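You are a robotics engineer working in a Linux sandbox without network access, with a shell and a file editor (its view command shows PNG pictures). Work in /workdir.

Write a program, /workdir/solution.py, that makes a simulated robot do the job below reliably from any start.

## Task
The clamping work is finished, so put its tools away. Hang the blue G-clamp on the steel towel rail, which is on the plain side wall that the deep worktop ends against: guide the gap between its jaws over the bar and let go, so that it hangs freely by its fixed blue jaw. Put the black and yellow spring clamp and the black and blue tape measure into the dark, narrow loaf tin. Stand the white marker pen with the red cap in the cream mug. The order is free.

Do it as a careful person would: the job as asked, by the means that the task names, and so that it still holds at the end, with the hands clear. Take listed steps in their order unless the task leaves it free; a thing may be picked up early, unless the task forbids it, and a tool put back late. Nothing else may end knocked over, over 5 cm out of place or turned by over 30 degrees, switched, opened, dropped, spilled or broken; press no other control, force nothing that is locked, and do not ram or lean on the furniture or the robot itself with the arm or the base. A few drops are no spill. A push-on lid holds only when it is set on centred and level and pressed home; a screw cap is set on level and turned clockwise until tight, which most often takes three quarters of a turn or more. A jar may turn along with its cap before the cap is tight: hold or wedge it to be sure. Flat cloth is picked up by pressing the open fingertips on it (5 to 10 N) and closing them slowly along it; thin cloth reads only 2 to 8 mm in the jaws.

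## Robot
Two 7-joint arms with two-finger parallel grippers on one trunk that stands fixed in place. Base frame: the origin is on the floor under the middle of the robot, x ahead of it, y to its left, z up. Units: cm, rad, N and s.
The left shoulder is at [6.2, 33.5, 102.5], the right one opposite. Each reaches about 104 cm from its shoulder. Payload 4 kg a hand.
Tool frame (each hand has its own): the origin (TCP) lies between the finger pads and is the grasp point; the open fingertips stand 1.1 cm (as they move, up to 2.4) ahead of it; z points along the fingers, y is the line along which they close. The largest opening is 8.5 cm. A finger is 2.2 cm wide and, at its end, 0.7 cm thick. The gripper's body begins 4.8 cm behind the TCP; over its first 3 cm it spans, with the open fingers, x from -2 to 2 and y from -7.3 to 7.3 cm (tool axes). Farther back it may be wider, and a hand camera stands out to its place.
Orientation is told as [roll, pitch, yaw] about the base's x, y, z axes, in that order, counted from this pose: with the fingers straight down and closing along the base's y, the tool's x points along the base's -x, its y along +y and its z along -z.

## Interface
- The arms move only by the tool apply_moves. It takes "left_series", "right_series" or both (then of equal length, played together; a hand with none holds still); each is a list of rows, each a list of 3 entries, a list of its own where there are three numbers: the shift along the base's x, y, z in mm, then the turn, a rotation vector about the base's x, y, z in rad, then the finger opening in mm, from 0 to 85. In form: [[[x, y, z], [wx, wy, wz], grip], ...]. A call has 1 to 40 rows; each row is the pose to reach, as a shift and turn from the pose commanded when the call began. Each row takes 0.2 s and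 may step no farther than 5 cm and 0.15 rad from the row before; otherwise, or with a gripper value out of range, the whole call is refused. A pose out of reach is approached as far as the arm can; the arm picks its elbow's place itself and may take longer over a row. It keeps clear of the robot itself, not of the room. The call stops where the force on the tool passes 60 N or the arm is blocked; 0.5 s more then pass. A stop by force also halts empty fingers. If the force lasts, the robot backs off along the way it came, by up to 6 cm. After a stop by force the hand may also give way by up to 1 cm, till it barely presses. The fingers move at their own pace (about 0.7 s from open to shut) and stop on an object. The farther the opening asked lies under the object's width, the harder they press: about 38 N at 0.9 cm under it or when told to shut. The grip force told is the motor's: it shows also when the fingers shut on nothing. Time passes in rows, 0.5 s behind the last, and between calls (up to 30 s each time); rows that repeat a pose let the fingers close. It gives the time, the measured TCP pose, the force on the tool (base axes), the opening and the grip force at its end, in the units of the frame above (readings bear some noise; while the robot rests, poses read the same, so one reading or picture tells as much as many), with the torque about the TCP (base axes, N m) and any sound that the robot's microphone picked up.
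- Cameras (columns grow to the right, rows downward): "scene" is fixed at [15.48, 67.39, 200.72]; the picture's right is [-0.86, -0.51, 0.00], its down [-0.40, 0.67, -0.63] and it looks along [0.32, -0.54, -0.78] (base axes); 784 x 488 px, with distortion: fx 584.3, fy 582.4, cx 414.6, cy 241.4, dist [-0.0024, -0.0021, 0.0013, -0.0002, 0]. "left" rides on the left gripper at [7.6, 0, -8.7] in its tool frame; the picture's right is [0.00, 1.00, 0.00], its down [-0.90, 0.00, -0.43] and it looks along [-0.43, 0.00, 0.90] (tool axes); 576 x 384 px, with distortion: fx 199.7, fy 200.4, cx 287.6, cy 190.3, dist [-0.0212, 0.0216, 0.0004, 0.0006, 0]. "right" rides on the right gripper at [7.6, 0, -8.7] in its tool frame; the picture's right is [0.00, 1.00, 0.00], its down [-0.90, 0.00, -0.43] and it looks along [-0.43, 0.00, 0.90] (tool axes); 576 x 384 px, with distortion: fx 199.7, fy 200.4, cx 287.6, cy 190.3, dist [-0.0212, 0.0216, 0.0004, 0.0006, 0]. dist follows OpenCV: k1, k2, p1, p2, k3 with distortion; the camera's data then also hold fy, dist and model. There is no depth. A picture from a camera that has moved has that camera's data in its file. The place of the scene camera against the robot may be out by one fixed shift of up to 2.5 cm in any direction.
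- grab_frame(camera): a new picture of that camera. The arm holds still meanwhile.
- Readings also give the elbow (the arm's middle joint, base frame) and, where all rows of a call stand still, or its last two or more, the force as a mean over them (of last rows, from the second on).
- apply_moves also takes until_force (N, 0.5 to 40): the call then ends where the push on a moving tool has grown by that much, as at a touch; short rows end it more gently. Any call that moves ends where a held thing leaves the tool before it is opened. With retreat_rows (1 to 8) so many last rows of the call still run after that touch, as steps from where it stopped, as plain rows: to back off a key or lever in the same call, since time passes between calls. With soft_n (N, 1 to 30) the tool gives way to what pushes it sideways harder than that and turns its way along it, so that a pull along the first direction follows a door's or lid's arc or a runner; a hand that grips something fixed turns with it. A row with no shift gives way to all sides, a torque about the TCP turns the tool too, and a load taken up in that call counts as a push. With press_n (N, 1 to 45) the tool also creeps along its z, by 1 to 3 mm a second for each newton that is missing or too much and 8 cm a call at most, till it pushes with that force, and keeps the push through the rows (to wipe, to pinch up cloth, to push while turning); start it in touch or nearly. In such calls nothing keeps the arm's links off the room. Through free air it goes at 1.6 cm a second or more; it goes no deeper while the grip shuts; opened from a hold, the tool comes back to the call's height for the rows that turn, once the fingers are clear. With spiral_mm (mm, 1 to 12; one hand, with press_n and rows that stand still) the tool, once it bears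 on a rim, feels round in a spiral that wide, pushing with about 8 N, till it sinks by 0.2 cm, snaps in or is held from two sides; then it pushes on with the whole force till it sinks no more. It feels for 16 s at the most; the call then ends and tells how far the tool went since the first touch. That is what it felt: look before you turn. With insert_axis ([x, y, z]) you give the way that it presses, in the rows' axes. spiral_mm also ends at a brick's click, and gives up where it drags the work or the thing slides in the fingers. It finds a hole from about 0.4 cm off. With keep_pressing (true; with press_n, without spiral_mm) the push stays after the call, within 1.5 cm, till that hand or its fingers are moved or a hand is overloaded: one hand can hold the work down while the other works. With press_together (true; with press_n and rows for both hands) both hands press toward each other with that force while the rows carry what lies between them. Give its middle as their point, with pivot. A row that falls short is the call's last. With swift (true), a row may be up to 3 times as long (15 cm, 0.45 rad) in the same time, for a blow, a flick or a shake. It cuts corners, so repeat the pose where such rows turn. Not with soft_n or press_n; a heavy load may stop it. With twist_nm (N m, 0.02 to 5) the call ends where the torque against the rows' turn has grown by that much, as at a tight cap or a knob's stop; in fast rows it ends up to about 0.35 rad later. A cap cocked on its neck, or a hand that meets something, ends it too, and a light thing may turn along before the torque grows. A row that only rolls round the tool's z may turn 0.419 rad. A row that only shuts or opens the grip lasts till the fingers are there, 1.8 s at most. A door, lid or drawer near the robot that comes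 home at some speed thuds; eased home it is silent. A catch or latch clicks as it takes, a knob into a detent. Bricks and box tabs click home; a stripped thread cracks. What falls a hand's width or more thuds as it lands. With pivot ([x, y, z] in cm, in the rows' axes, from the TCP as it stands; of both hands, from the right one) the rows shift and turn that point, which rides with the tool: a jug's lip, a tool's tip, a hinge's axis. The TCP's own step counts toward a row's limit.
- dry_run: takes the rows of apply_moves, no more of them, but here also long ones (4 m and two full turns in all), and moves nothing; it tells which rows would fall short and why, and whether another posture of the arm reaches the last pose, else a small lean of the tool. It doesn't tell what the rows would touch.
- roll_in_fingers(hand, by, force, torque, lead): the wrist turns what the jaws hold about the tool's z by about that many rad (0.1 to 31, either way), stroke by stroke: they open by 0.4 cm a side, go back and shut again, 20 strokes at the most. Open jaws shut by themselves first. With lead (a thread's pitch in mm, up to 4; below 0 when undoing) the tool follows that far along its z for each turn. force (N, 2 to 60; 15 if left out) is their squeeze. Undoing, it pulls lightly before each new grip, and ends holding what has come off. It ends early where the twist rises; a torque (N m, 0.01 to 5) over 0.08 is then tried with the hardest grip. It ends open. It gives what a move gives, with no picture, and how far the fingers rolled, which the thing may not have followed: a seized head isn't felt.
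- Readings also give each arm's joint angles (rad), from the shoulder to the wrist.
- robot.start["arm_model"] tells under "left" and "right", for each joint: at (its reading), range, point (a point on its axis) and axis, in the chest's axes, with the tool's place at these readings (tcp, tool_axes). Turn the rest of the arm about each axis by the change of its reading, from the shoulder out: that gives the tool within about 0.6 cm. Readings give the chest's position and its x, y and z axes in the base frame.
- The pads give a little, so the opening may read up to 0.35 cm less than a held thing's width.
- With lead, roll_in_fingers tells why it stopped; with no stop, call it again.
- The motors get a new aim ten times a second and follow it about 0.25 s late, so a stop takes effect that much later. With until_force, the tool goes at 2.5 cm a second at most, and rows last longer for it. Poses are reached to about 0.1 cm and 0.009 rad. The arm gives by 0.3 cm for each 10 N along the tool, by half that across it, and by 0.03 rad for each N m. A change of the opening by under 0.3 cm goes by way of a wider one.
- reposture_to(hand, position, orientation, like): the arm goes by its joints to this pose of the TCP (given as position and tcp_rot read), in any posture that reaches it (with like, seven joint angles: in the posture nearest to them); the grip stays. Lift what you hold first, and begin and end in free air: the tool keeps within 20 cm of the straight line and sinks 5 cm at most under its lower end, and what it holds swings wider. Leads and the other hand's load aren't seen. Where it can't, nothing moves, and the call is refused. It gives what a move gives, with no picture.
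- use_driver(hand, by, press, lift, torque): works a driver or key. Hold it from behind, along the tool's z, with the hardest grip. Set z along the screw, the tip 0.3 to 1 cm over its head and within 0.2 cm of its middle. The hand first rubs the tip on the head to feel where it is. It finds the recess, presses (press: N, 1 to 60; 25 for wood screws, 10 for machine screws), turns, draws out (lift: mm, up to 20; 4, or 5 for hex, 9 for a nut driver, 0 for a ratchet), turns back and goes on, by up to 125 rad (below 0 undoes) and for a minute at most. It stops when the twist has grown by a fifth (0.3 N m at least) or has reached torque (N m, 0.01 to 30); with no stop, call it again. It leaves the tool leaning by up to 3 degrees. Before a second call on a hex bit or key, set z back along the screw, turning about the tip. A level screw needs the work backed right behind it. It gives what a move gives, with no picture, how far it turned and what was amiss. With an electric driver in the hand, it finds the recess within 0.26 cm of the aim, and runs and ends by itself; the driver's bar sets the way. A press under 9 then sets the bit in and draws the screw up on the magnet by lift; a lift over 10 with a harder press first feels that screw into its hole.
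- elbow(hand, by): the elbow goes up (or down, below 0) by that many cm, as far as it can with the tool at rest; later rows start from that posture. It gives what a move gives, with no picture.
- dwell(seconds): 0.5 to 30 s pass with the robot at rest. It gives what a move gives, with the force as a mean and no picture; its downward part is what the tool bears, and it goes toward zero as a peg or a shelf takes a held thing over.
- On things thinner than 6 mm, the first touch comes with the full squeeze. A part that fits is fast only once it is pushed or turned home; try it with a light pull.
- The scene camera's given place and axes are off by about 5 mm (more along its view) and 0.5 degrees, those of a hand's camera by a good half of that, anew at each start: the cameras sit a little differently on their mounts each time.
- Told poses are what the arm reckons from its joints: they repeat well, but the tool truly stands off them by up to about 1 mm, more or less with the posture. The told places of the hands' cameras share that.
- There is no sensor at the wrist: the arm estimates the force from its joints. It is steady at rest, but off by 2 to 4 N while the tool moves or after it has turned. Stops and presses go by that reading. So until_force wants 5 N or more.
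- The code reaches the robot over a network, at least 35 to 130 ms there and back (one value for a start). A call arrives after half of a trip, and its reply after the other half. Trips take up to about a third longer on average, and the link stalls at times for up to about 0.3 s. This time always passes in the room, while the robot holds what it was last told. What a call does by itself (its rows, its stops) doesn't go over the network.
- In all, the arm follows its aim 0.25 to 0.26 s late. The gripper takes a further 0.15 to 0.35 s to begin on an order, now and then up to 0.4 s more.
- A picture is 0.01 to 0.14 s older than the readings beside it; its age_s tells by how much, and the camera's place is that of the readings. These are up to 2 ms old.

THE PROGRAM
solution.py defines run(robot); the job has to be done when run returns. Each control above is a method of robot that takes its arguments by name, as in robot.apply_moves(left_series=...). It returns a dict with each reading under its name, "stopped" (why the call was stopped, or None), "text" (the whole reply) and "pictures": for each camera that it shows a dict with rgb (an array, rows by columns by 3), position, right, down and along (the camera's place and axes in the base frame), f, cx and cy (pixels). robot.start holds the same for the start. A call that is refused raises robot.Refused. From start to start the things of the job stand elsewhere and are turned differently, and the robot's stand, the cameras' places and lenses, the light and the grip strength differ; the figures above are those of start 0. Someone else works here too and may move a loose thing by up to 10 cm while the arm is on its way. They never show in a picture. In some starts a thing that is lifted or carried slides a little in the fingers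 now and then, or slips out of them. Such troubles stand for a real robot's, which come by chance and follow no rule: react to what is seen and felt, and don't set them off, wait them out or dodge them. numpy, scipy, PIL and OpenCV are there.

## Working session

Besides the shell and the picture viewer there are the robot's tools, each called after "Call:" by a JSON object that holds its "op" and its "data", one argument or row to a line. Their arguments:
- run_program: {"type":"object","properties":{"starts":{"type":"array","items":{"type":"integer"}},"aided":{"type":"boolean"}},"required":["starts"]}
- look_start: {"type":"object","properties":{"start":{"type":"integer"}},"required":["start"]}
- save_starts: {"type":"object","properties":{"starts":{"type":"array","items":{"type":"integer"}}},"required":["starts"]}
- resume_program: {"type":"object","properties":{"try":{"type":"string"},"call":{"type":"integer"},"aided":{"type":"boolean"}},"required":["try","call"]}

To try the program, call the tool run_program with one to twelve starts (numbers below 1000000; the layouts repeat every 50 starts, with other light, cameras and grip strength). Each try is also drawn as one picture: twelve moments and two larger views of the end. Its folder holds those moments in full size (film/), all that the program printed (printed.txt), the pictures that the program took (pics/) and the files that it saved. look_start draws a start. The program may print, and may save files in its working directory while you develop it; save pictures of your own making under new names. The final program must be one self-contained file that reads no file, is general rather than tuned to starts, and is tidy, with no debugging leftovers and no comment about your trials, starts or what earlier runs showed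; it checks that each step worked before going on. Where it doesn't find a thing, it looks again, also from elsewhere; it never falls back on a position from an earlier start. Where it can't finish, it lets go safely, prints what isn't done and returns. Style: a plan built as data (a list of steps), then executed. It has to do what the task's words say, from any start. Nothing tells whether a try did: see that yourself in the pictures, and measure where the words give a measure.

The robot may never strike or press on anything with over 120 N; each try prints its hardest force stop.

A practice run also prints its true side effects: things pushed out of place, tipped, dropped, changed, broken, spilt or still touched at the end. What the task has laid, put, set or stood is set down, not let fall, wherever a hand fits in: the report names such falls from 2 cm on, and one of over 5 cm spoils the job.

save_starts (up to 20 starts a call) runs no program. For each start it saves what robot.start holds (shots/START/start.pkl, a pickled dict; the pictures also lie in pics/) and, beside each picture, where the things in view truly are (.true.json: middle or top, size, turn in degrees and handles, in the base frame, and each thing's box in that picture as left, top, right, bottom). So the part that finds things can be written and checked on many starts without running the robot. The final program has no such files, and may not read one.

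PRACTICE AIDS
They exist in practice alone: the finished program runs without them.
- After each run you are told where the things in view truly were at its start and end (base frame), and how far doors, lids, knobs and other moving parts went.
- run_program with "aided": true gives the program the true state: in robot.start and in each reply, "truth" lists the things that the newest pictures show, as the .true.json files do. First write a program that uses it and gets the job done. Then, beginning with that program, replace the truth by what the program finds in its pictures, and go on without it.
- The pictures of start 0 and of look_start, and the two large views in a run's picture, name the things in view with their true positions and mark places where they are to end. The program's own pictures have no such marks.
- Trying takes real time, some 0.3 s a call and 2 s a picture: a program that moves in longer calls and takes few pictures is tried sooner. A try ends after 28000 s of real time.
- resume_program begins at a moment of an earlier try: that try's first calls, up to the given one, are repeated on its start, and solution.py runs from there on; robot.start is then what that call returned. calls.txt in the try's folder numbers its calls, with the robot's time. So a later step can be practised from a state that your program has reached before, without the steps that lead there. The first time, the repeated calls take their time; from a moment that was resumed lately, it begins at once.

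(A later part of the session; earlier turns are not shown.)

```bash
cd /workdir; cat src/c_shapes.py src/d_vision.py
```

```text
# ------------------------------------------------------ the things' shapes

@dataclass
class Part:
    """A convex piece of a thing, with the names of the telling colours that it shows."""
    colour: str
    corners: np.ndarray
    box: Box


def rod(colour, start, end, width, height=None):
    """A straight piece: round if no height is given, else a bar with blunt edges."""
    start, end = np.array(start, float), np.array(end, float)
    along = unit(end - start)
    across = unit(np.cross(Z, along)) if abs(along[2]) < 0.99 else Y
    pose = shift((start + end) / 2)
    pose[:3, :3] = np.stack([along, across, np.cross(along, across)], axis=1)
    half = np.array([np.linalg.norm(end - start), width, height or width]) / 2
    angles = np.linspace(0, 2 * np.pi, 16 if width > 4 else 8, endpoint=False) + np.pi / 8
    ring = np.stack([np.cos(angles), np.sin(angles)], axis=1)
    ring = ring / np.abs(ring).max(axis=1, keepdims=True) if height or width <= 4 else ring
    corners = np.vstack([np.c_[np.full(len(ring), side), ring] for side in (-1, 1)]) * half
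    return Part(colour, carry(pose, corners), Box(pose, half, round=height is None))


def rods(colour, line, width, height):
    """Bars along a polyline in the plane z = 0, lapping a little so that bends stay closed."""
    line = np.c_[line, np.zeros(len(line))]
    return [rod(colour, a - 0.2 * unit(b - a), b + 0.2 * unit(b - a), width, height) for a, b in zip(line, line[1:])]


def block(colour, corners):
    corners = np.array(corners, float)
    low, high = corners.min(axis=0), corners.max(axis=0)
    return Part(colour, corners, Box(shift((low + high) / 2), (high - low) / 2))


@dataclass
class Site:
    """Where a thing can be pinched; bite is how far the fingertips should reach past the point."""
    point: tuple
    closing: tuple
    width: float
    bite: float
    cost: float = 0.0


@dataclass
class Shape:
    """A thing's parts, the colour to seek it by, the attitudes it can rest in and its pinch sites."""
    parts: list
    key: str
    rests: list
    sites: list = field(default_factory=list)
    walls: list = field(default_factory=list)
    weight: float = 1.0
    symmetric: bool = False

    def __post_init__(self):
        self.corners = np.vstack([part.corners for part in self.parts])
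        self.spans = np.cumsum([0] + [len(part.corners) for part in self.parts])
        self.middles = np.array([part.box.pose[:3, 3] for part in self.parts])
        self.colours = sorted({colour for part in self.parts for colour in part.colour.split()})
        self.paints = [[float(colour in part.colour.split()) for colour in self.colours] for part in self.parts]
        self.centre = (self.corners.min(axis=0) + self.corners.max(axis=0)) / 2
        self.radius = np.linalg.norm(self.corners - self.centre, axis=1).max()
        points = np.vstack([self.corners, self.middles] + [(part.corners + middle) / 2 for part, middle in zip(self.parts, self.middles)])
        spread = np.unique(np.round(points / 2.2), axis=0, return_index=True)[1]
        self.balls = np.c_[points[spread], np.full(len(spread), 0.8)]

    def solids(self, pose):
        return [box.at(pose) for box in self.walls or [part.box for part in self.parts]]


def g_clamp_shape():
    """x runs from the screw's handle to the fixed jaw, y from the jaws to the spine."""
    line = [(-3.6, -1.2), (-3.6, 1.1), (-2.85, 3.0), (-0.95, 3.75), (6.2, 3.75), (8.1, 3.0), (8.85, 1.1), (8.85, -2.0)]
    parts = rods("blue", line, 2.2, 1.5) + [
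        rod("blue", (7.6, -2.3, 0), (8.7, -2.3, 0), 2.2), rod("blue", (-4.8, -2.3, 0), (-2.5, -2.3, 0), 2.4),
        rod("steel", (-9.7, -2.3, 0), (-4.8, -2.3, 0), 1.2), rod("steel", (-2.5, -2.3, 0), (1.9, -2.3, 0), 1.2),
        rod("steel", (1.9, -2.3, 0), (2.8, -2.3, 0), 2.2), rod("steel", (-9.1, -5.0, 0), (-9.1, 1.0, 0), 0.6)]
    sites = [Site((x, 3.75, 0), Y, 2.2, 1.3) for x in (0.6, 2.3, 4.2)]
    sites += [Site((-3.6, 0.1, 0), X, 2.2, 1.3), Site((-2.75, 2.85, 0), unit((1, -1, 0)), 2.4, 1.3, 0.3)]
    sites += [Site((x, y, 0), Z, 2.0, 1.5) for x, y in ((-3.3, 1.6), (0.5, 3.5), (3.5, 3.5))]
    return Shape(parts, "blue", [shift(0, 0, 1.3), shift(0, 0, 1.3) @ turn(X, np.pi)], sites, weight=7.0)


def spring_clamp_shape():
    """x runs from the handles to the jaws."""
    parts = [rod("yellow", (5.5, 0, 0), (7.55, 0, 0), 1.45, 2.0), rod("", (0.6, 0, -1.1), (0.6, 0, 1.1), 1.4)]
    for side in (-1, 1):
        parts += rods("dark", np.array([(-3.4, 3.0), (0, 2.2), (4.2, 2.0), (6.0, 1.2)]) * [1, side], 1.45, 1.9)
        parts += [rod("yellow", (-7.7, 3.9 * side, 0), (-3.1, 3.6 * side, 0), 1.15, 2.1),
                  rod("dark", (-6.3, 3.35 * side, 0), (-3.4, 2.7 * side, 0), 0.7, 1.7)]
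    sites = [Site((x, side * y, 0), unit((0.23 * side, 1, 0)), 1.5, 1.1, cost)
             for side in (-1, 1) for x, y, cost in ((-2.1, 2.7, 0.0), (-5.2, 3.5, 0.4))]
    return Shape(parts, "yellow", [shift(0, 0, 1.25)], sites + [Site((1, 0, 0), Y, 5.95, 1.1, 0.3)])


def tape_shape():
    """It stands on its flat side; y is the axis of its spool."""
    arc = np.linspace(0, np.pi, 9)
    outline = list(zip(3.3 * np.cos(arc) - 0.1, 3.2 * np.sin(arc) + 0.1)) + [(-3.4, -3.2), (3.3, -3.2)]
    parts = [block("dark", [(x, y, z) for x, z in outline for y in (-1.5, 1.5)]),
             rod("blue", (-0.2, -1.7, 0.1), (-0.2, -1.5, 0.1), 5.2), rod("blue", (-0.2, 1.5, 0.1), (-0.2, 1.7, 0.1), 5.2),
             rod("blue", (1.3, 0, 3.2), (2.6, 0, 2.4), 1.5, 0.6),
             rod("", (-2.1, -1.8, 0.1), (1.7, -1.8, 0.1), 0.1, 2.3), rod("", (-1.2, 1.9, 0.4), (0.8, 1.9, 0.4), 0.1, 4.4)]
    lying = [shift(0, 0, 1.7) @ turn(X, side * np.pi / 2) for side in (-1, 1)]
    sites = [Site((0, 0, 0.8), Y, 3.7, 1.7), Site((0, 0, -0.8), X, 6.6, 1.2, 0.8), Site((0, 0, 0), Z, 6.5, 1.2, 0.8)]
    return Shape(parts, "blue", [shift(0, 0, 3.3)] + lying, sites, weight=2.0)


def marker_shape():
    """x runs from the foot to the cap."""
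    parts = [rod("red", (1.9, 0, 0), (6.6, 0, 0), 1.7), rod("red red-dot", (-6.75, 0, 0), (-6.1, 0, 0), 1.4)]
    parts += [rod("white", (x, 0, 0), (x + 2.6, 0, 0), 1.6) for x in (-6.1, -3.5, -0.9)]
    sites = [Site((x, 0, 0), Y, 1.8, 1.0, cost) for x, cost in ((4.6, 0.0), (3.6, 0.1), (-4.6, 0.2))]
    return Shape(parts, "red", [shift(0, 0, 0.9)], sites, weight=0.3)


def tin_shape():
    """x runs along the tin; the origin is on the worktop."""
    def outline(x, y, z):
        return [(sx * (x - a), sy * (y - b), z) for sx in (-1, 1) for sy in (-1, 1) for a, b in ((0, 1), (0.3, 0.3), (1, 0))]

    parts = [block("dark", outline(10.7, 4.8, 0) + outline(12.35, 6.4, 6.9)), block("dark hollow", outline(11.6, 5.65, 7))]
    walls = [Box(shift(0, 0, -0.8), (11, 5, 0.2))]
    for yaw, out, half in ((0, 11.6, 6.4), (1, 5.65, 12.35), (2, 11.6, 6.4), (3, 5.65, 12.35)):
        side = turn(Z, yaw * np.pi / 2)
        walls += [Box(side @ shift(out - 0.4, 0, 3.5) @ turn(Y, 0.16), (0.15, half, 3.5)),
                  Box(side @ shift(out + 0.38, 0, 6.7), (0.38, half, 0.3))]
    return Shape(parts, "dark", [np.eye(4)], walls=walls, symmetric=True)


def mug_shape():
    """x points to the handle; the origin is on the worktop."""
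    handle = [(3.8, 0, 8.0), (6.3, 0, 7.9), (7.2, 0, 6.2), (6.3, 0, 3.6), (3.8, 0, 2.4)]
    parts = [rod("cream", (0, 0, 0.2), (0, 0, 9.5), 7.8), rod("cream shaded", (0, 0, 9.4), (0, 0, 9.5), 6.8)]
    return Shape(parts + [rod("cream", a, b, 1.4, 0.9) for a, b in zip(handle, handle[1:])], "cream", [np.eye(4)])


G_CLAMP, SPRING_CLAMP, TAPE, MARKER, TIN, MUG = (
    "G-clamp", "spring clamp", "tape measure", "marker pen", "loaf tin", "mug")
SHAPES = {G_CLAMP: g_clamp_shape(), SPRING_CLAMP: spring_clamp_shape(), TAPE: tape_shape(),
          MARKER: marker_shape(), TIN: tin_shape(), MUG: mug_shape()}


# ------------------------------------------------------------------- vision

COLOUR_WEIGHTS = {"blue": 1.0, "yellow": 1.0, "red": 1.0, "red-dot": 1.0, "cream": 1.0,
                  "dark": 0.6, "hollow": 0.6, "shaded": 0.5, "steel": 0.4, "white": 0.3}


class Picture:
    """A camera picture as hue and lightness, with the distance at which the robot blocks each pixel."""

    def __init__(self, data, robot_balls):
        self.eye = np.array(data["position"], float)
        self.axes = np.array([data["right"], data["down"], data["along"]], float).T
        self.focal = np.array([data["f"], data.get("fy", data["f"])])
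        self.centre = np.array([data["cx"], data["cy"]])
        self.lens = data.get("dist", np.zeros(5))
        logs = np.log(cv2.GaussianBlur(np.asarray(data["rgb"], np.float32), (0, 0), 0.7) + 6)
        self.light = logs.mean(axis=2)
        hue = logs[..., :2] - logs[..., 1:]
        hue -= np.median(hue[self.light > np.median(self.light)], axis=0)
        self.cover = self._cover(robot_balls)
        self.layers = np.dstack([hue, self.light, self.cover])

    def _cover(self, balls):
        rows, columns = self.light.shape
        rays = self.rays(np.dstack(np.meshgrid(np.arange(1.5, columns, 4), np.arange(1.5, rows, 4))))
        cover = np.full(rays.shape[:2], 999, np.float32)
        for centre, radius in zip(balls[:, :3] - self.eye, balls[:, 3]):
            distance = np.linalg.norm(centre)
            if distance > radius + 2:
                hit = rays @ centre > np.sqrt(distance ** 2 - radius ** 2)
                cover[hit] = np.minimum(cover[hit], distance - radius)
        return cv2.resize(cover, (columns, rows), interpolation=cv2.INTER_NEAREST)

    def rays(self, pixels):
        plane = (pixels - self.centre) / self.focal
        return unit(plane @ self.axes[:, :2].T + self.axes[:, 2])

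    def pixels(self, points):
        local = ((points - self.eye) @ self.axes).astype(np.float32)
        depth = np.maximum(local[..., 2], 1e-3)
        x, y = np.clip(local[..., 0] / depth, -3, 3), np.clip(local[..., 1] / depth, -3, 3)
        k1, k2, p1, p2, k3 = map(float, self.lens)
        r = np.minimum(x * x + y * y, 3.5)
        scale = 1 + r * (k1 + r * (k2 + r * k3))
        u = (x * scale + 2 * p1 * x * y + p2 * (r + 2 * x * x)) * float(self.focal[0]) + float(self.centre[0])
        v = (y * scale + 2 * p2 * x * y + p1 * (r + 2 * y * y)) * float(self.focal[1]) + float(self.centre[1])
        return np.where(local[..., 2] > 1, u, np.float32(-9)), v

    def sample(self, layers, points):
        """The layers' values where a grid of points appears; zero outside the picture."""
        return cv2.remap(layers, *self.pixels(points), cv2.INTER_LINEAR)


def colour_maps(reddish, yellowish, light, glint, sparkle):
    """How surely each pixel shows each colour, from 0 to 1.

    light is relative to the wider surroundings and glint to the nearest ones; sparkle is fine contrast.
    """
    blue = ramp(-yellowish - 0.5 * reddish, 0.10, 0.30)
    yellow = ramp(yellowish - np.maximum(reddish - 0.2, 0), 0.20, 0.50)
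    red = ramp(reddish - 0.7 * np.maximum(yellowish, 0), 0.15, 0.50)
    cream = ramp(yellowish, 0.03, 0.11) * ramp(reddish - 0.4 * yellowish, 0.14, 0.06)
    plain = 1 - np.maximum(np.maximum(blue, yellow), red)
    dark = plain * ramp(light, -0.35, -0.85)
    return {"blue": blue, "yellow": yellow, "red": red, "red-dot": red, "cream": cream,
            "shaded": cream * ramp(light, -0.15, -0.5), "dark": dark, "hollow": dark,
            "white": plain * ramp(glint, 0.0, 0.08), "steel": plain * ramp(sparkle, 0.015, 0.06)}


@dataclass
class Sighting:
    """match: how well the visible share of the thing has its colours; outline: how well its edges fit."""
    pose: np.ndarray = None
    match: float = 0.0
    visible: float = 0.0
    outline: float = 0.0

    @property
    def merit(self):
        return self.match * self.visible + min(self.match, 0.15) * (1 - self.visible)

    @property
    def rank(self):
        return self.merit + self.outline


class Patch:
    """The part of a picture that falls on a square plane, made ready to compare with one shape."""

    def __init__(self, picture, shape, plane, half, scale, others):
        self.shape, self.plane, self.scale, self.middle = shape, plane, scale, int(half * scale)
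        self.to_plane = inverse(plane)
        self.eye = carry(self.to_plane, picture.eye[None])[0]
        self.offsets = np.arange(-self.middle, self.middle + 1) / scale
        points = plane[:3, 3] + self.offsets[None, :, None] * plane[:3, 0] + self.offsets[:, None, None] * plane[:3, 1]
        reddish, yellowish, light, cover = np.moveaxis(picture.sample(picture.layers, points), -1, 0)
        free = cover > np.linalg.norm(points - picture.eye, axis=-1) + 3
        light = np.where(free, light - np.percentile(light[free], 75), 0) if free.any() else 0 * light
        maps = colour_maps(reddish, yellowish, light, light - self._blur(light, 1.2),
                           self._blur(abs(light - self._blur(light, 0.4)), 0.25))
        shown = np.dstack([maps[colour] for colour in shape.colours]).astype(np.float32)
        telling = np.array([COLOUR_WEIGHTS[colour] == 1 for colour in shape.colours])
        self.known = free[..., None] | (telling & (shown > 0.5))
        for neighbour, pose in others:
            outline = cv2.dilate(self.draw(pose, neighbour).max(axis=2), np.ones((3, 3))) > 0
            if np.linalg.norm(pose[:3, 3] - picture.eye) < np.linalg.norm(plane[:3, 3] - picture.eye) + 4:
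                self.known[outline] &= telling & (shown[outline] > 0.5)
            self.known[outline] &= [colour.replace("hollow", "dark") not in neighbour.colours for colour in shape.colours]
        self.shown = np.where(self.known, shown, 0).astype(np.float32)
        self.weights = np.array([COLOUR_WEIGHTS[colour] for colour in shape.colours], np.float32)
        by_light = [colour in ("dark", "hollow") for colour in shape.colours]
        relief = (np.where(by_light, -3 * light[..., None], self.shown) * self.known).astype(np.float32)
        relief -= self._blur(relief, 0.6) / np.maximum(self._blur(self.known.astype(np.float32), 0.6), 1e-3)
        self.gain = (self.known * self.weights * (self.shown - 0.5 + relief)).astype(np.float32)

    def _blur(self, layers, width):
        return cv2.GaussianBlur(layers, (0, 0), width * self.scale).reshape(layers.shape)

    def draw(self, pose, shape=None):
        """One layer for each of the shape's colours, set where the camera would see it."""
        shape, local = shape or self.shape, self.to_plane @ pose
        rays = carry(local, shape.corners) - self.eye
        reach = abs(self.eye[2]) / np.maximum(-np.sign(self.eye[2]) * rays[:, 2], 0.5)
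        spots = (((self.eye[:2] + rays[:, :2] * reach[:, None]) * self.scale + self.middle) * 16).astype(np.int32)
        canvas = np.zeros((len(self.offsets), len(self.offsets), len(shape.colours)), np.float32)
        for i in np.argsort(-np.linalg.norm(carry(local, shape.middles) - self.eye, axis=1)):
            hull = cv2.convexHull(spots[shape.spans[i]:shape.spans[i + 1]])
            cv2.fillConvexPoly(canvas, hull, shape.paints[i], shift=4)
        return canvas

    def fit(self, pose):
        """Area by which the picture bears a pose out."""
        return float(np.vdot(self.draw(pose), self.gain)) / self.scale ** 2

    def _ring(self, canvas):
        layer = canvas[..., self.shape.colours.index(self.shape.key)]
        inner, outer = (cv2.dilate(layer, cv2.getStructuringElement(cv2.MORPH_ELLIPSE, (size, size)))
                        for size in (2 * int(width * self.scale) + 1 for width in (0.8, 2.8)))
        return outer - inner

    def judge(self, pose):
        """The sighting of the thing at a pose."""
        canvas, key = self.draw(pose), self.shape.colours.index(self.shape.key)
        visible = (canvas * self.known).sum(axis=(0, 1))
        matched = (canvas * self.shown).sum(axis=(0, 1)) / (visible + 0.1 * self.scale ** 2)
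        ring = self._ring(canvas) * self.known[..., key]
        spill = (ring * self.shown[..., key]).sum() / (ring.sum() + 1)
        match = min(matched[key], np.average(matched, weights=self.weights * (visible > 0) + 1e-6)) - spill
        areas = canvas.sum(axis=(0, 1)) + 1
        return Sighting(pose, match, np.average(visible / areas, weights=self.weights),
                        np.vdot(canvas, self.gain) / (areas @ self.weights))

    def sweep(self, pose):
        """A rough match for the pose shifted to each pixel of the plane."""
        canvas, key = self.draw(pose), self.shape.colours.index(self.shape.key)
        ring = self._ring(canvas)
        areas = canvas.sum(axis=(0, 1))
        weights = self.weights * (areas > 3 * self.scale ** 2)
        stencil = canvas / (areas + 1) * weights / (weights.sum() + 0.01)
        stencil[..., key] -= ring / (ring.sum() + 1)
        rows, columns = np.nonzero(stencil.any(axis=2))
        top, left = rows.min(initial=self.middle), columns.min(initial=self.middle)
        stencil = stencil[top:rows.max(initial=self.middle) + 1, left:columns.max(initial=self.middle) + 1]
        shown = np.where(self.known, self.shown, np.float32(0.25))
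        return sum(cv2.filter2D(shown[..., i], -1, stencil[..., i], anchor=(int(self.middle - left), int(self.middle - top)))
                   for i in range(len(self.weights)))


def polish(score, pose, frame, freedoms, step=0.7, lever=6.0):
    """Climbs to the best pose nearby; freedoms index the frame's three shifts and three turns."""
    def moved(amounts):
        motion = np.zeros(6)
        motion[freedoms] = amounts
        change = shift(motion[:3])
        change[:3, :3] = cv2.Rodrigues(motion[3:] / lever)[0]
        return frame @ change @ inverse(frame) @ pose

    best = np.zeros(len(freedoms))
    for size in (step, -step / 2):
        simplex = best + size * np.eye(len(best) + 1, len(best), -1)
        best = minimize(lambda amounts: -score(moved(amounts)), best, method="Nelder-Mead",
                        options={"initial_simplex": simplex, "xatol": 0.06, "fatol": np.inf}).x
    return moved(best)


def close_patch(picture, shape, pose, others):
    place = carry(pose, shape.centre[None])[0]
    return Patch(picture, shape, facing(place, place - picture.eye, picture.axes[:, 0]), shape.radius + 4, 5.0, others)


def settle(shape, picture, pose, others):
    """Fits a thing that rests on a level surface near a given pose."""
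    patch = close_patch(picture, shape, pose, others)
    return patch.judge(polish(patch.fit, pose, shift(pose[:3, 3]), [0, 1, 5]))


def guesses(shape, picture, place, reach, others, level):
    """Rough matches (score, pose) for a thing that rests within reach of a place."""
    plane = shift(place[0], place[1], level + carry(shape.rests[0], shape.centre[None])[0, 2])
    patch = Patch(picture, shape, plane, reach + shape.radius + 3, min(2.5, 22 / shape.radius), others)
    if patch.shown[..., shape.colours.index(shape.key)].max() < 0.5:
        return
    yaws = np.radians(np.arange(0, 180 if shape.symmetric else 360, 12))
    poses = np.array([flat(place[0], place[1], yaw, level) @ rest for rest in shape.rests for yaw in yaws])
    scores = np.array([patch.sweep(pose) for pose in poses])
    xs, ys = np.meshgrid(patch.offsets, patch.offsets)
    scores[:, np.maximum(abs(xs), abs(ys)) > reach] = -9
    for _ in range(5):
        index, row, column = np.unravel_index(scores.argmax(), scores.shape)
        x, y = xs[row, column], ys[row, column]
        yield scores[index, row, column], shift(x, y, 0) @ poses[index]
        alike = apart(poses, poses[index])[1] < 0.7
        scores[alike[:, None, None] & (np.hypot(xs - x, ys - y) < shape.radius / 2)] = -9


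def seek(shape, picture, places, reach, others, level=WORKTOP):
    """The best match for a thing that rests near one of the places, if anything there has its colour."""
    rough = sorted((guess for place in places for guess in guesses(shape, picture, place, reach, others, level)),
                   key=lambda guess: -guess[0])
    sightings = [settle(shape, picture, pose, others) for score, pose in rough[:8] if score > rough[0][0] - 0.25]
    return max(sightings, key=lambda sighting: sighting.rank, default=Sighting())
```

```bash
cd /workdir; cat src/e_rail.py src/f_rig.py src/g_scene.py
```

```text
# ------------------------------------------------------------ the towel rail
# Its frame lies in the middle of the bar: x along it, y away from the wall, z up.

RAIL = "towel rail"
RAIL_HALF, RAIL_DEPTH, RAIL_RADIUS = 20.0, 8.5, 0.75
RAIL_HEIGHTS = np.arange(98, 127, 2.0)
RAIL_LINE = np.array([(x, 0, 0) for x in np.linspace(-19, 19, 13)]
                     + [(x, -y, 0) for x in (-RAIL_HALF, RAIL_HALF) for y in (1.5, 3, 4.5, 6, 7.5)])
RAIL_FLANKS = np.array([(x, y, z) for x in np.linspace(-13, 13, 5) for y, z in ((3, -3), (-3, 3))]
                       + [(x, y, 0) for x in (-27, 27) for y in (0, -3, -6)])


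class RailView:
    """A picture's fine edges, to find a thin bar before a plain wall."""

    def __init__(self, picture):
        self.picture = picture
        smooth = cv2.GaussianBlur(picture.light, (0, 0), 0.8)
        slopes = [cv2.Sobel(smooth, cv2.CV_32F, dx, 1 - dx) / 8 for dx in (0, 1)]
        edges = np.hypot(*[slope - cv2.GaussianBlur(slope, (0, 0), 4) for slope in slopes])
        self.free = cv2.erode((picture.cover > 900).astype(np.float32), np.ones((9, 9)))
        grain = np.percentile(edges[self.free > 0], 35)
        self.edges = np.tanh(np.maximum(edges - 1.5 * grain, 0) / 0.02).astype(np.float32)

    def blurred(self, width):
        return np.dstack([cv2.GaussianBlur(self.edges, (0, 0), width) * self.free, self.free])

    def support(self, layers, poses):
        """For each pose of the rail: edges along it less edges beside it."""
        line, flanks = (self.picture.sample(layers, carry(poses, points)) for points in (RAIL_LINE, RAIL_FLANKS))
        beside = flanks[..., 0].sum(axis=1) / (flanks[..., 1].sum(axis=1) + 0.1)
        return (np.sqrt(line[..., 0]) - np.sqrt(beside)[:, None] * line[..., 1]).mean(axis=1)

    def candidates(self):
        """Poses of the rail that would explain one of the picture's straight edges."""
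        light = self.picture.light - cv2.GaussianBlur(self.picture.light, (0, 0), 8)
        segments = cv2.createLineSegmentDetector().detect(np.clip(128 + 500 * light, 0, 255).astype(np.uint8))[0]
        segments = np.zeros((0, 2, 2)) if segments is None else segments.reshape(-1, 2, 2)
        column, row = segments.mean(axis=1).astype(int).T
        segments = segments[(self.free[row, column] > 0) & (np.linalg.norm(segments[:, 0] - segments[:, 1], axis=1) > 15)]
        index, height, slide = combinations(np.arange(len(segments)), RAIL_HEIGHTS, np.arange(-16, 17, 1.6))
        rays, eye = self.picture.rays(segments)[index], self.picture.eye
        travel = (height[:, None] - eye[2]) / rays[..., 2]
        ends = eye + rays * travel[..., None]
        length, along = np.linalg.norm(ends[:, 1] - ends[:, 0], axis=1), unit(ends[:, 1] - ends[:, 0])
        middle = ends.mean(axis=1) + slide[:, None] * along
        along *= -np.sign((np.cross(Z, along) * middle).sum(axis=1, keepdims=True))
        fits = (travel.min(axis=1) > 15) & (length > 6) & (length / 2 + abs(slide) < RAIL_HALF + 3)
        return shift(middle[fits]) @ turn(Z, np.arctan2(along[fits, 1], along[fits, 0]))


def find_rail(views, free_points):
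    """The rail's pose and its support in each view; its wall must leave the free points in the room."""
    poses = np.concatenate([view.candidates() for view in views])
    poses = poses[(np.linalg.norm(poses[:, :2, 3], axis=1) < 135)
                  & (carry(inverse(poses), free_points)[..., 1].min(axis=1) > 0)]
    if not len(poses):
        return None, [0.0]
    rough = [view.blurred(3.0) for view in views]
    scores = np.concatenate([sum(view.support(layers, batch) for view, layers in zip(views, rough))
                             for batch in np.array_split(poses, len(poses) // 20000 + 1)])
    results = []
    for _ in range(4):
        pose = poses[scores.argmax()]
        scores[np.linalg.norm(poses[:, :3, 3] - pose[:3, 3], axis=1) < 6] = -9
        results.append(fit_rail(views, pose))
    return max(results, key=lambda result: sum(result[1]))


def fit_rail(views, pose):
    for width in (4.0, 2.2):
        layers = [view.blurred(width) for view in views]

        def supports(pose):
            return [float(view.support(each, pose[None])[0]) for view, each in zip(views, layers)]

        pose = polish(lambda pose: sum(supports(pose)), pose, pose, [0, 1, 2, 5], step=width / 3, lever=RAIL_HALF)
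    return pose, supports(pose)


# ------------------------------------------------------ working the robot

@dataclass
class Load:
    """A thing in a hand, and its pose in the tool's frame."""
    name: str
    pose: np.ndarray


class Dropped(Setback):
    def __init__(self, name, pose):
        super().__init__(f"the {name} left the fingers")
        self.name, self.pose = name, pose


class Rig:
    """The robot's controls and readings, in poses and centimetres."""

    def __init__(self, robot):
        self.robot, self.readings = robot, dict(robot.start)
        chest = np.array(robot.start["chest position"], float)
        self.arms = {hand: Arm(robot.start["arm_model"][hand], chest) for hand in HANDS}
        self.grips = {hand: WIDE_OPEN for hand in HANDS}
        self.loads = {}

    def tool(self, hand):
        pose = shift(self.readings[f"{hand}_position"])
        pose[:3, :3] = Rotation.from_euler("xyz", self.readings[f"{hand}_tcp_rot"]).as_matrix()
        return pose @ FINGERS_DOWN

    def joints(self, hand):
        return np.array(self.readings[f"{hand}_joint angles"], float)

    def opening(self, hand):
        return float(np.clip(self.readings[f"{hand}_gripper_width"], 0, WIDE_OPEN))

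    def force(self, hand):
        return np.array(self.readings[f"{hand}_ft_force"], float)

    def held(self, hand):
        return self.tool(hand) @ self.loads[hand].pose

    def burden(self, hand):
        """Balls around a hand and what it holds, in the tool's frame."""
        load = self.loads.get(hand)
        held = [carry_balls(load.pose, SHAPES[load.name].balls)] if load else []
        return np.vstack([hand_balls(self.opening(hand))] + held)

    def cluster(self, hand):
        """The room that an arm takes up, with its hand and load."""
        return Cluster(np.vstack([self.arms[hand].balls(self.joints(hand)), carry_balls(self.tool(hand), self.burden(hand))]))

    def picture(self, data):
        return Picture(data, np.vstack([balls for hand in HANDS for balls in (
            self.arms[hand].balls(self.joints(hand)), carry_balls(self.tool(hand), hand_outline(self.opening(hand))))]))

    def look(self, camera):
        return self.picture(self.robot.grab_frame(camera=camera)["pictures"][camera])

    def _call(self, control, **arguments):
        """Uses a control and tells whether it was stopped; notices a load that is gone."""
        try:
            reply = getattr(self.robot, control)(**arguments)
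        except self.robot.Refused as refusal:
            raise Setback(f"the robot refused a move ({refusal})") from refusal
        self.readings.update(reply)
        for hand, load in list(self.loads.items()):
            if self.opening(hand) < 0.6:
                pose = self.held(hand)
                del self.loads[hand]
                raise Dropped(load.name, pose)
        return bool(reply["stopped"])

    def dwell(self, seconds):
        self._call("dwell", seconds=seconds)

    def set_grip(self, hand, opening):
        self.grips[hand] = opening
        self._call("apply_moves", **{f"{hand}_series": [[[0, 0, 0], [0, 0, 0], 10 * opening]] * 2})

    def slide(self, hand, poses, step=2.0, touch=None):
        """Moves in straight lines through the poses and tells whether a touch of so many newtons ended it."""
        start = self.tool(hand)
        way = np.concatenate([between(a, b, step, 0.08) for a, b in zip([start, *poses], poses)])
        offsets, vectors = twist(start, way)
        rows = [[(10 * offset).tolist(), vector.tolist(), 10 * self.grips[hand]] for offset, vector in zip(offsets, vectors)]
        stopped = self._call("apply_moves", **{f"{hand}_series": rows}, **({"until_force": touch} if touch else {}))
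        if not (stopped and touch):
            self._expect(hand, poses[-1])
        return stopped

    def swing(self, hand, postures, end):
        """Goes by the joints through the postures, in pieces short enough to keep to the checked way."""
        arm, way = self.arms[hand], []
        for a, b in zip(postures, postures[1:]):
            distance = apart(*arm.chain(np.array([a, b]))[2])[0]
            way += list(np.linspace(a, b, 2 + int(max(abs(b - a).max() / 1.0, distance / 30)))[1:])
        for q, pose in zip(way, list(arm.chain(np.array(way))[2][:-1]) + [end]):
            m = pose @ FINGERS_DOWN
            angles = [np.arctan2(m[2, 1], m[2, 2]), np.arctan2(-m[2, 0], np.hypot(m[0, 0], m[1, 0])), yaw_of(m)]
            self._call("reposture_to", hand=hand, position=pose[:3, 3].tolist(),
                       orientation=[float(angle) for angle in angles], like=q.tolist())
            self._expect(hand, pose)

    def _expect(self, hand, pose):
        distance, angle = apart(self.tool(hand), pose)
        if distance > 1.2 or angle > 0.1:
            raise Setback(f"the {hand} hand ended {distance:.1f} cm and {angle:.2f} rad off its aim")


# ------------------------------------- what is where, and where it shall go

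SPARE_PLACE = "worktop"
TIN_FLOOR, MUG_FLOOR, MUG_RIM = 0.4, 0.7, 9.5
SEAT = np.array([7.0, 0.7, 0])
GAP_MIDDLE = 5.3


@dataclass
class Goals:
    """Ways for a held thing, four poses each, that end where it is let go; and what each costs."""
    ways: np.ndarray
    costs: np.ndarray


def lowered(poses, costs, heights):
    return Goals(shift(np.array(heights)[:, None] * Z) @ poses[:, None], costs)


class Scene:
    """What is believed about the room. Poses are those of the things that no hand holds."""

    def __init__(self):
        self.poses, self.homes, self.spare_places = {}, {}, {}
        self.rail = self.bench = None

    def others(self, name):
        return [(SHAPES[each], pose) for each, pose in self.poses.items() if each != name]

    def solids(self, but=None):
        return [solid for shape, pose in self.others(but) for solid in shape.solids(pose)]

    def set_rail(self, rail):
        """Also sets the bench's frame: on the worktop, level with the foremost thing, x to the back."""
        self.rail = rail
        depths = carry(inverse(rail), np.array([pose[:3, 3] for pose in self.spare_places.values()] or [80 * X]))[:, 0]
        foremost = depths[abs(depths).argmin()]
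        self.bench = rail @ shift(foremost, 0, WORKTOP - rail[2, 3]) @ turn(Z, 0 if foremost > 0 else np.pi)

    def fittings(self):
        """The wall and the rail."""
        if self.rail is None:
            return []
        parts = [rod("", (-RAIL_HALF, 0, 0), (RAIL_HALF, 0, 0), 2 * RAIL_RADIUS)]
        parts += [rod("", (x, RAIL_RADIUS, 0), (x, -RAIL_DEPTH, 0), 2.4 * RAIL_RADIUS) for x in (-RAIL_HALF, RAIL_HALF)]
        return [box.at(self.rail) for box in [Box(shift(0, -RAIL_DEPTH - 50, 0), (300, 50, 300))] + [part.box for part in parts]]

    def room(self):
        """All that is fixed, with a rising allowance for whatever stands at the back of the worktop."""
        solids = TRUNK + self.fittings() + [Box(shift(0, 0, WORKTOP - 50), (300, 300, 50)), Box(shift(-75, 0, 100), (50, 300, 200))]
        if self.bench is not None:
            solids += [Box(self.bench @ shift(74, 0, 0), (50, 300, 5)),
                       Box(self.bench @ shift(27, 0, 5) @ turn(Y, -np.pi / 4) @ shift(0, 0, -50), (300, 300, 50))]
        return solids

    def no_fly(self):
        """The layer over the worktop in which loose things may stand."""
        if self.bench is None:
            return Box(shift(0, 0, WORKTOP), (300, 300, 10.5))
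        return Box(self.bench @ shift(90, 0, 0), (100, 300, 10.5))

    def goals(self, name, home):
        return {RAIL: self._on_rail, TIN: self._in_tin, MUG: self._in_mug, SPARE_PLACE: self._on_worktop}[home](name)

    def _on_rail(self, name):
        along, skew, tip = combinations([-14, -10, -5, 0, 5, 10, 14], np.radians([-24, -12, 0, 12, 24]), np.radians([-4, 6, 16]))
        at_bar = self.rail @ shift(along[:, None] * X) @ turn(Z, skew) @ turn(X, tip) @ turn(Y, -np.pi / 2)
        bar_places = np.array([(GAP_MIDDLE, -9, 0), (GAP_MIDDLE, -6, 0), (GAP_MIDDLE, SEAT[1], 0), SEAT])
        return Goals(at_bar[:, None] @ shift(-bar_places), abs(along) / 40 + 2.5 * abs(skew) + 3 * abs(tip - 0.07))

    def _in_mug(self, name):
        shape, leans = SHAPES[name], np.radians([-14, 0, 14])
        end, yaw, a, b = combinations([1, -1], np.radians(np.arange(0, 360, 15)), leans, leans)
        poses = turn(Z, yaw) @ turn(X, a) @ turn(Y, b - end * np.pi / 2) @ shift(2.3 * end[:, None] * X)
        poses[:, 2, 3] += MUG_FLOOR - carry(poses, shape.corners)[..., 2].min(axis=1)
        costs = 1.5 * (abs(a) + abs(b)) + 1.5 * (end < 0)
        return lowered(shift(self.poses[MUG][:3, 3]) @ poses, costs, [12, MUG_RIM, 4, 0])

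    def _tilted(self, shape, yaws):
        """The resting attitudes with the tilts that a far reach calls for, and their resting heights."""
        rest, yaw, a, b = combinations(range(len(shape.rests)), yaws, np.radians(np.arange(-36, 37, 9)), np.radians(np.arange(-24, 25, 12)))
        attitudes = np.array(shape.rests)[rest]
        heights = attitudes[:, 2, 3].copy()
        attitudes[:, 2, 3] = 0
        return turn(X, a) @ turn(Y, b) @ turn(Z, yaw) @ attitudes, heights, 0.8 * np.hypot(a, b)

    def _on_worktop(self, name):
        shape = SHAPES[name]
        poses, heights, costs = self._tilted(shape, np.radians(np.arange(0, 360, 30)))
        poses[:, 2, 3] = -carry(poses, shape.corners)[..., 2].min(axis=1)
        costs = costs + 0.6 * (poses[:, 2, 3] - heights)
        index, x, y = combinations(np.argsort(costs)[:300], [-4, 0, 4], [-4, 0, 4])
        poses = shift(*self.spare_places[name][:2, 3], WORKTOP) @ shift(np.c_[x, y, 0 * x]) @ poses[index]
        free = clearance(poses, shape.balls, self.solids(name)) > 0.5
        return lowered(poses[free], (costs[index] + 0.15 * np.hypot(x, y))[free], [12, 5, 2.5, 0])

    def _tin_relief(self, scale):
        """Heights of the tin's floor, walls and contents on a grid about its middle."""
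        x, y = np.meshgrid(np.arange(-20 * scale, 20 * scale) / scale, np.arange(-20 * scale, 20 * scale) / scale)
        relief = (TIN_FLOOR + 6.2 * np.maximum(np.maximum(abs(x) - 10.5, abs(y) - 4.6), 0)).astype(np.float32)
        for name in [name for name, home in self.homes.items() if home == TIN]:
            for part in SHAPES[name].parts:
                corners, layer = carry(inverse(self.poses[TIN]) @ self.poses[name], part.corners), np.zeros_like(relief)
                cv2.fillConvexPoly(layer, cv2.convexHull(((corners[:, :2] + 20) * scale).astype(np.int32)), corners[:, 2].max())
                relief = np.maximum(relief, layer)
        return relief

    def _in_tin(self, name, scale=5):
        """The thing is lowered onto the relief; low, roomy places near an end of the tin cost least."""
        shape, relief = SHAPES[name], self._tin_relief(scale)
        attitudes, heights, tilts = self._tilted(shape, np.arange(4) * np.pi / 2)
        x, y = combinations(np.arange(-8.8, 8.9, 0.8), np.arange(-2.4, 2.5, 0.6))
        widened = cv2.dilate(relief, np.ones((7, 7)))
        poses, costs = [], []
        for attitude, height, tilt in zip(attitudes, heights, tilts):
            points = carry(attitude, shape.corners)
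            columns, rows = (np.round((points[:, i] + offset[:, None] + 20) * scale).astype(int) for i, offset in enumerate((x, y)))
            z, roomy_z = ((levels[rows, columns] - points[:, 2]).max(axis=1) for levels in (relief, widened))
            drop = z - TIN_FLOOR - height
            cost = tilt + 0.5 * drop + 0.15 * (roomy_z - z) + 0.15 * np.maximum(10.3 - abs(x) - abs(points[:, 0]).max(), 0)
            for i in np.argsort(cost)[:14]:
                for above in (0, 1, 2):
                    if drop[i] + above < 4 and cost[i] < 4:
                        poses.append(shift(x[i], y[i], z[i] + above) @ attitude)
                        costs.append(cost[i] + 0.9 * above)
        return lowered(self.poses[TIN] @ np.reshape(poses, (-1, 4, 4)), np.array(costs), [12, 5, 2.5, 0])
```

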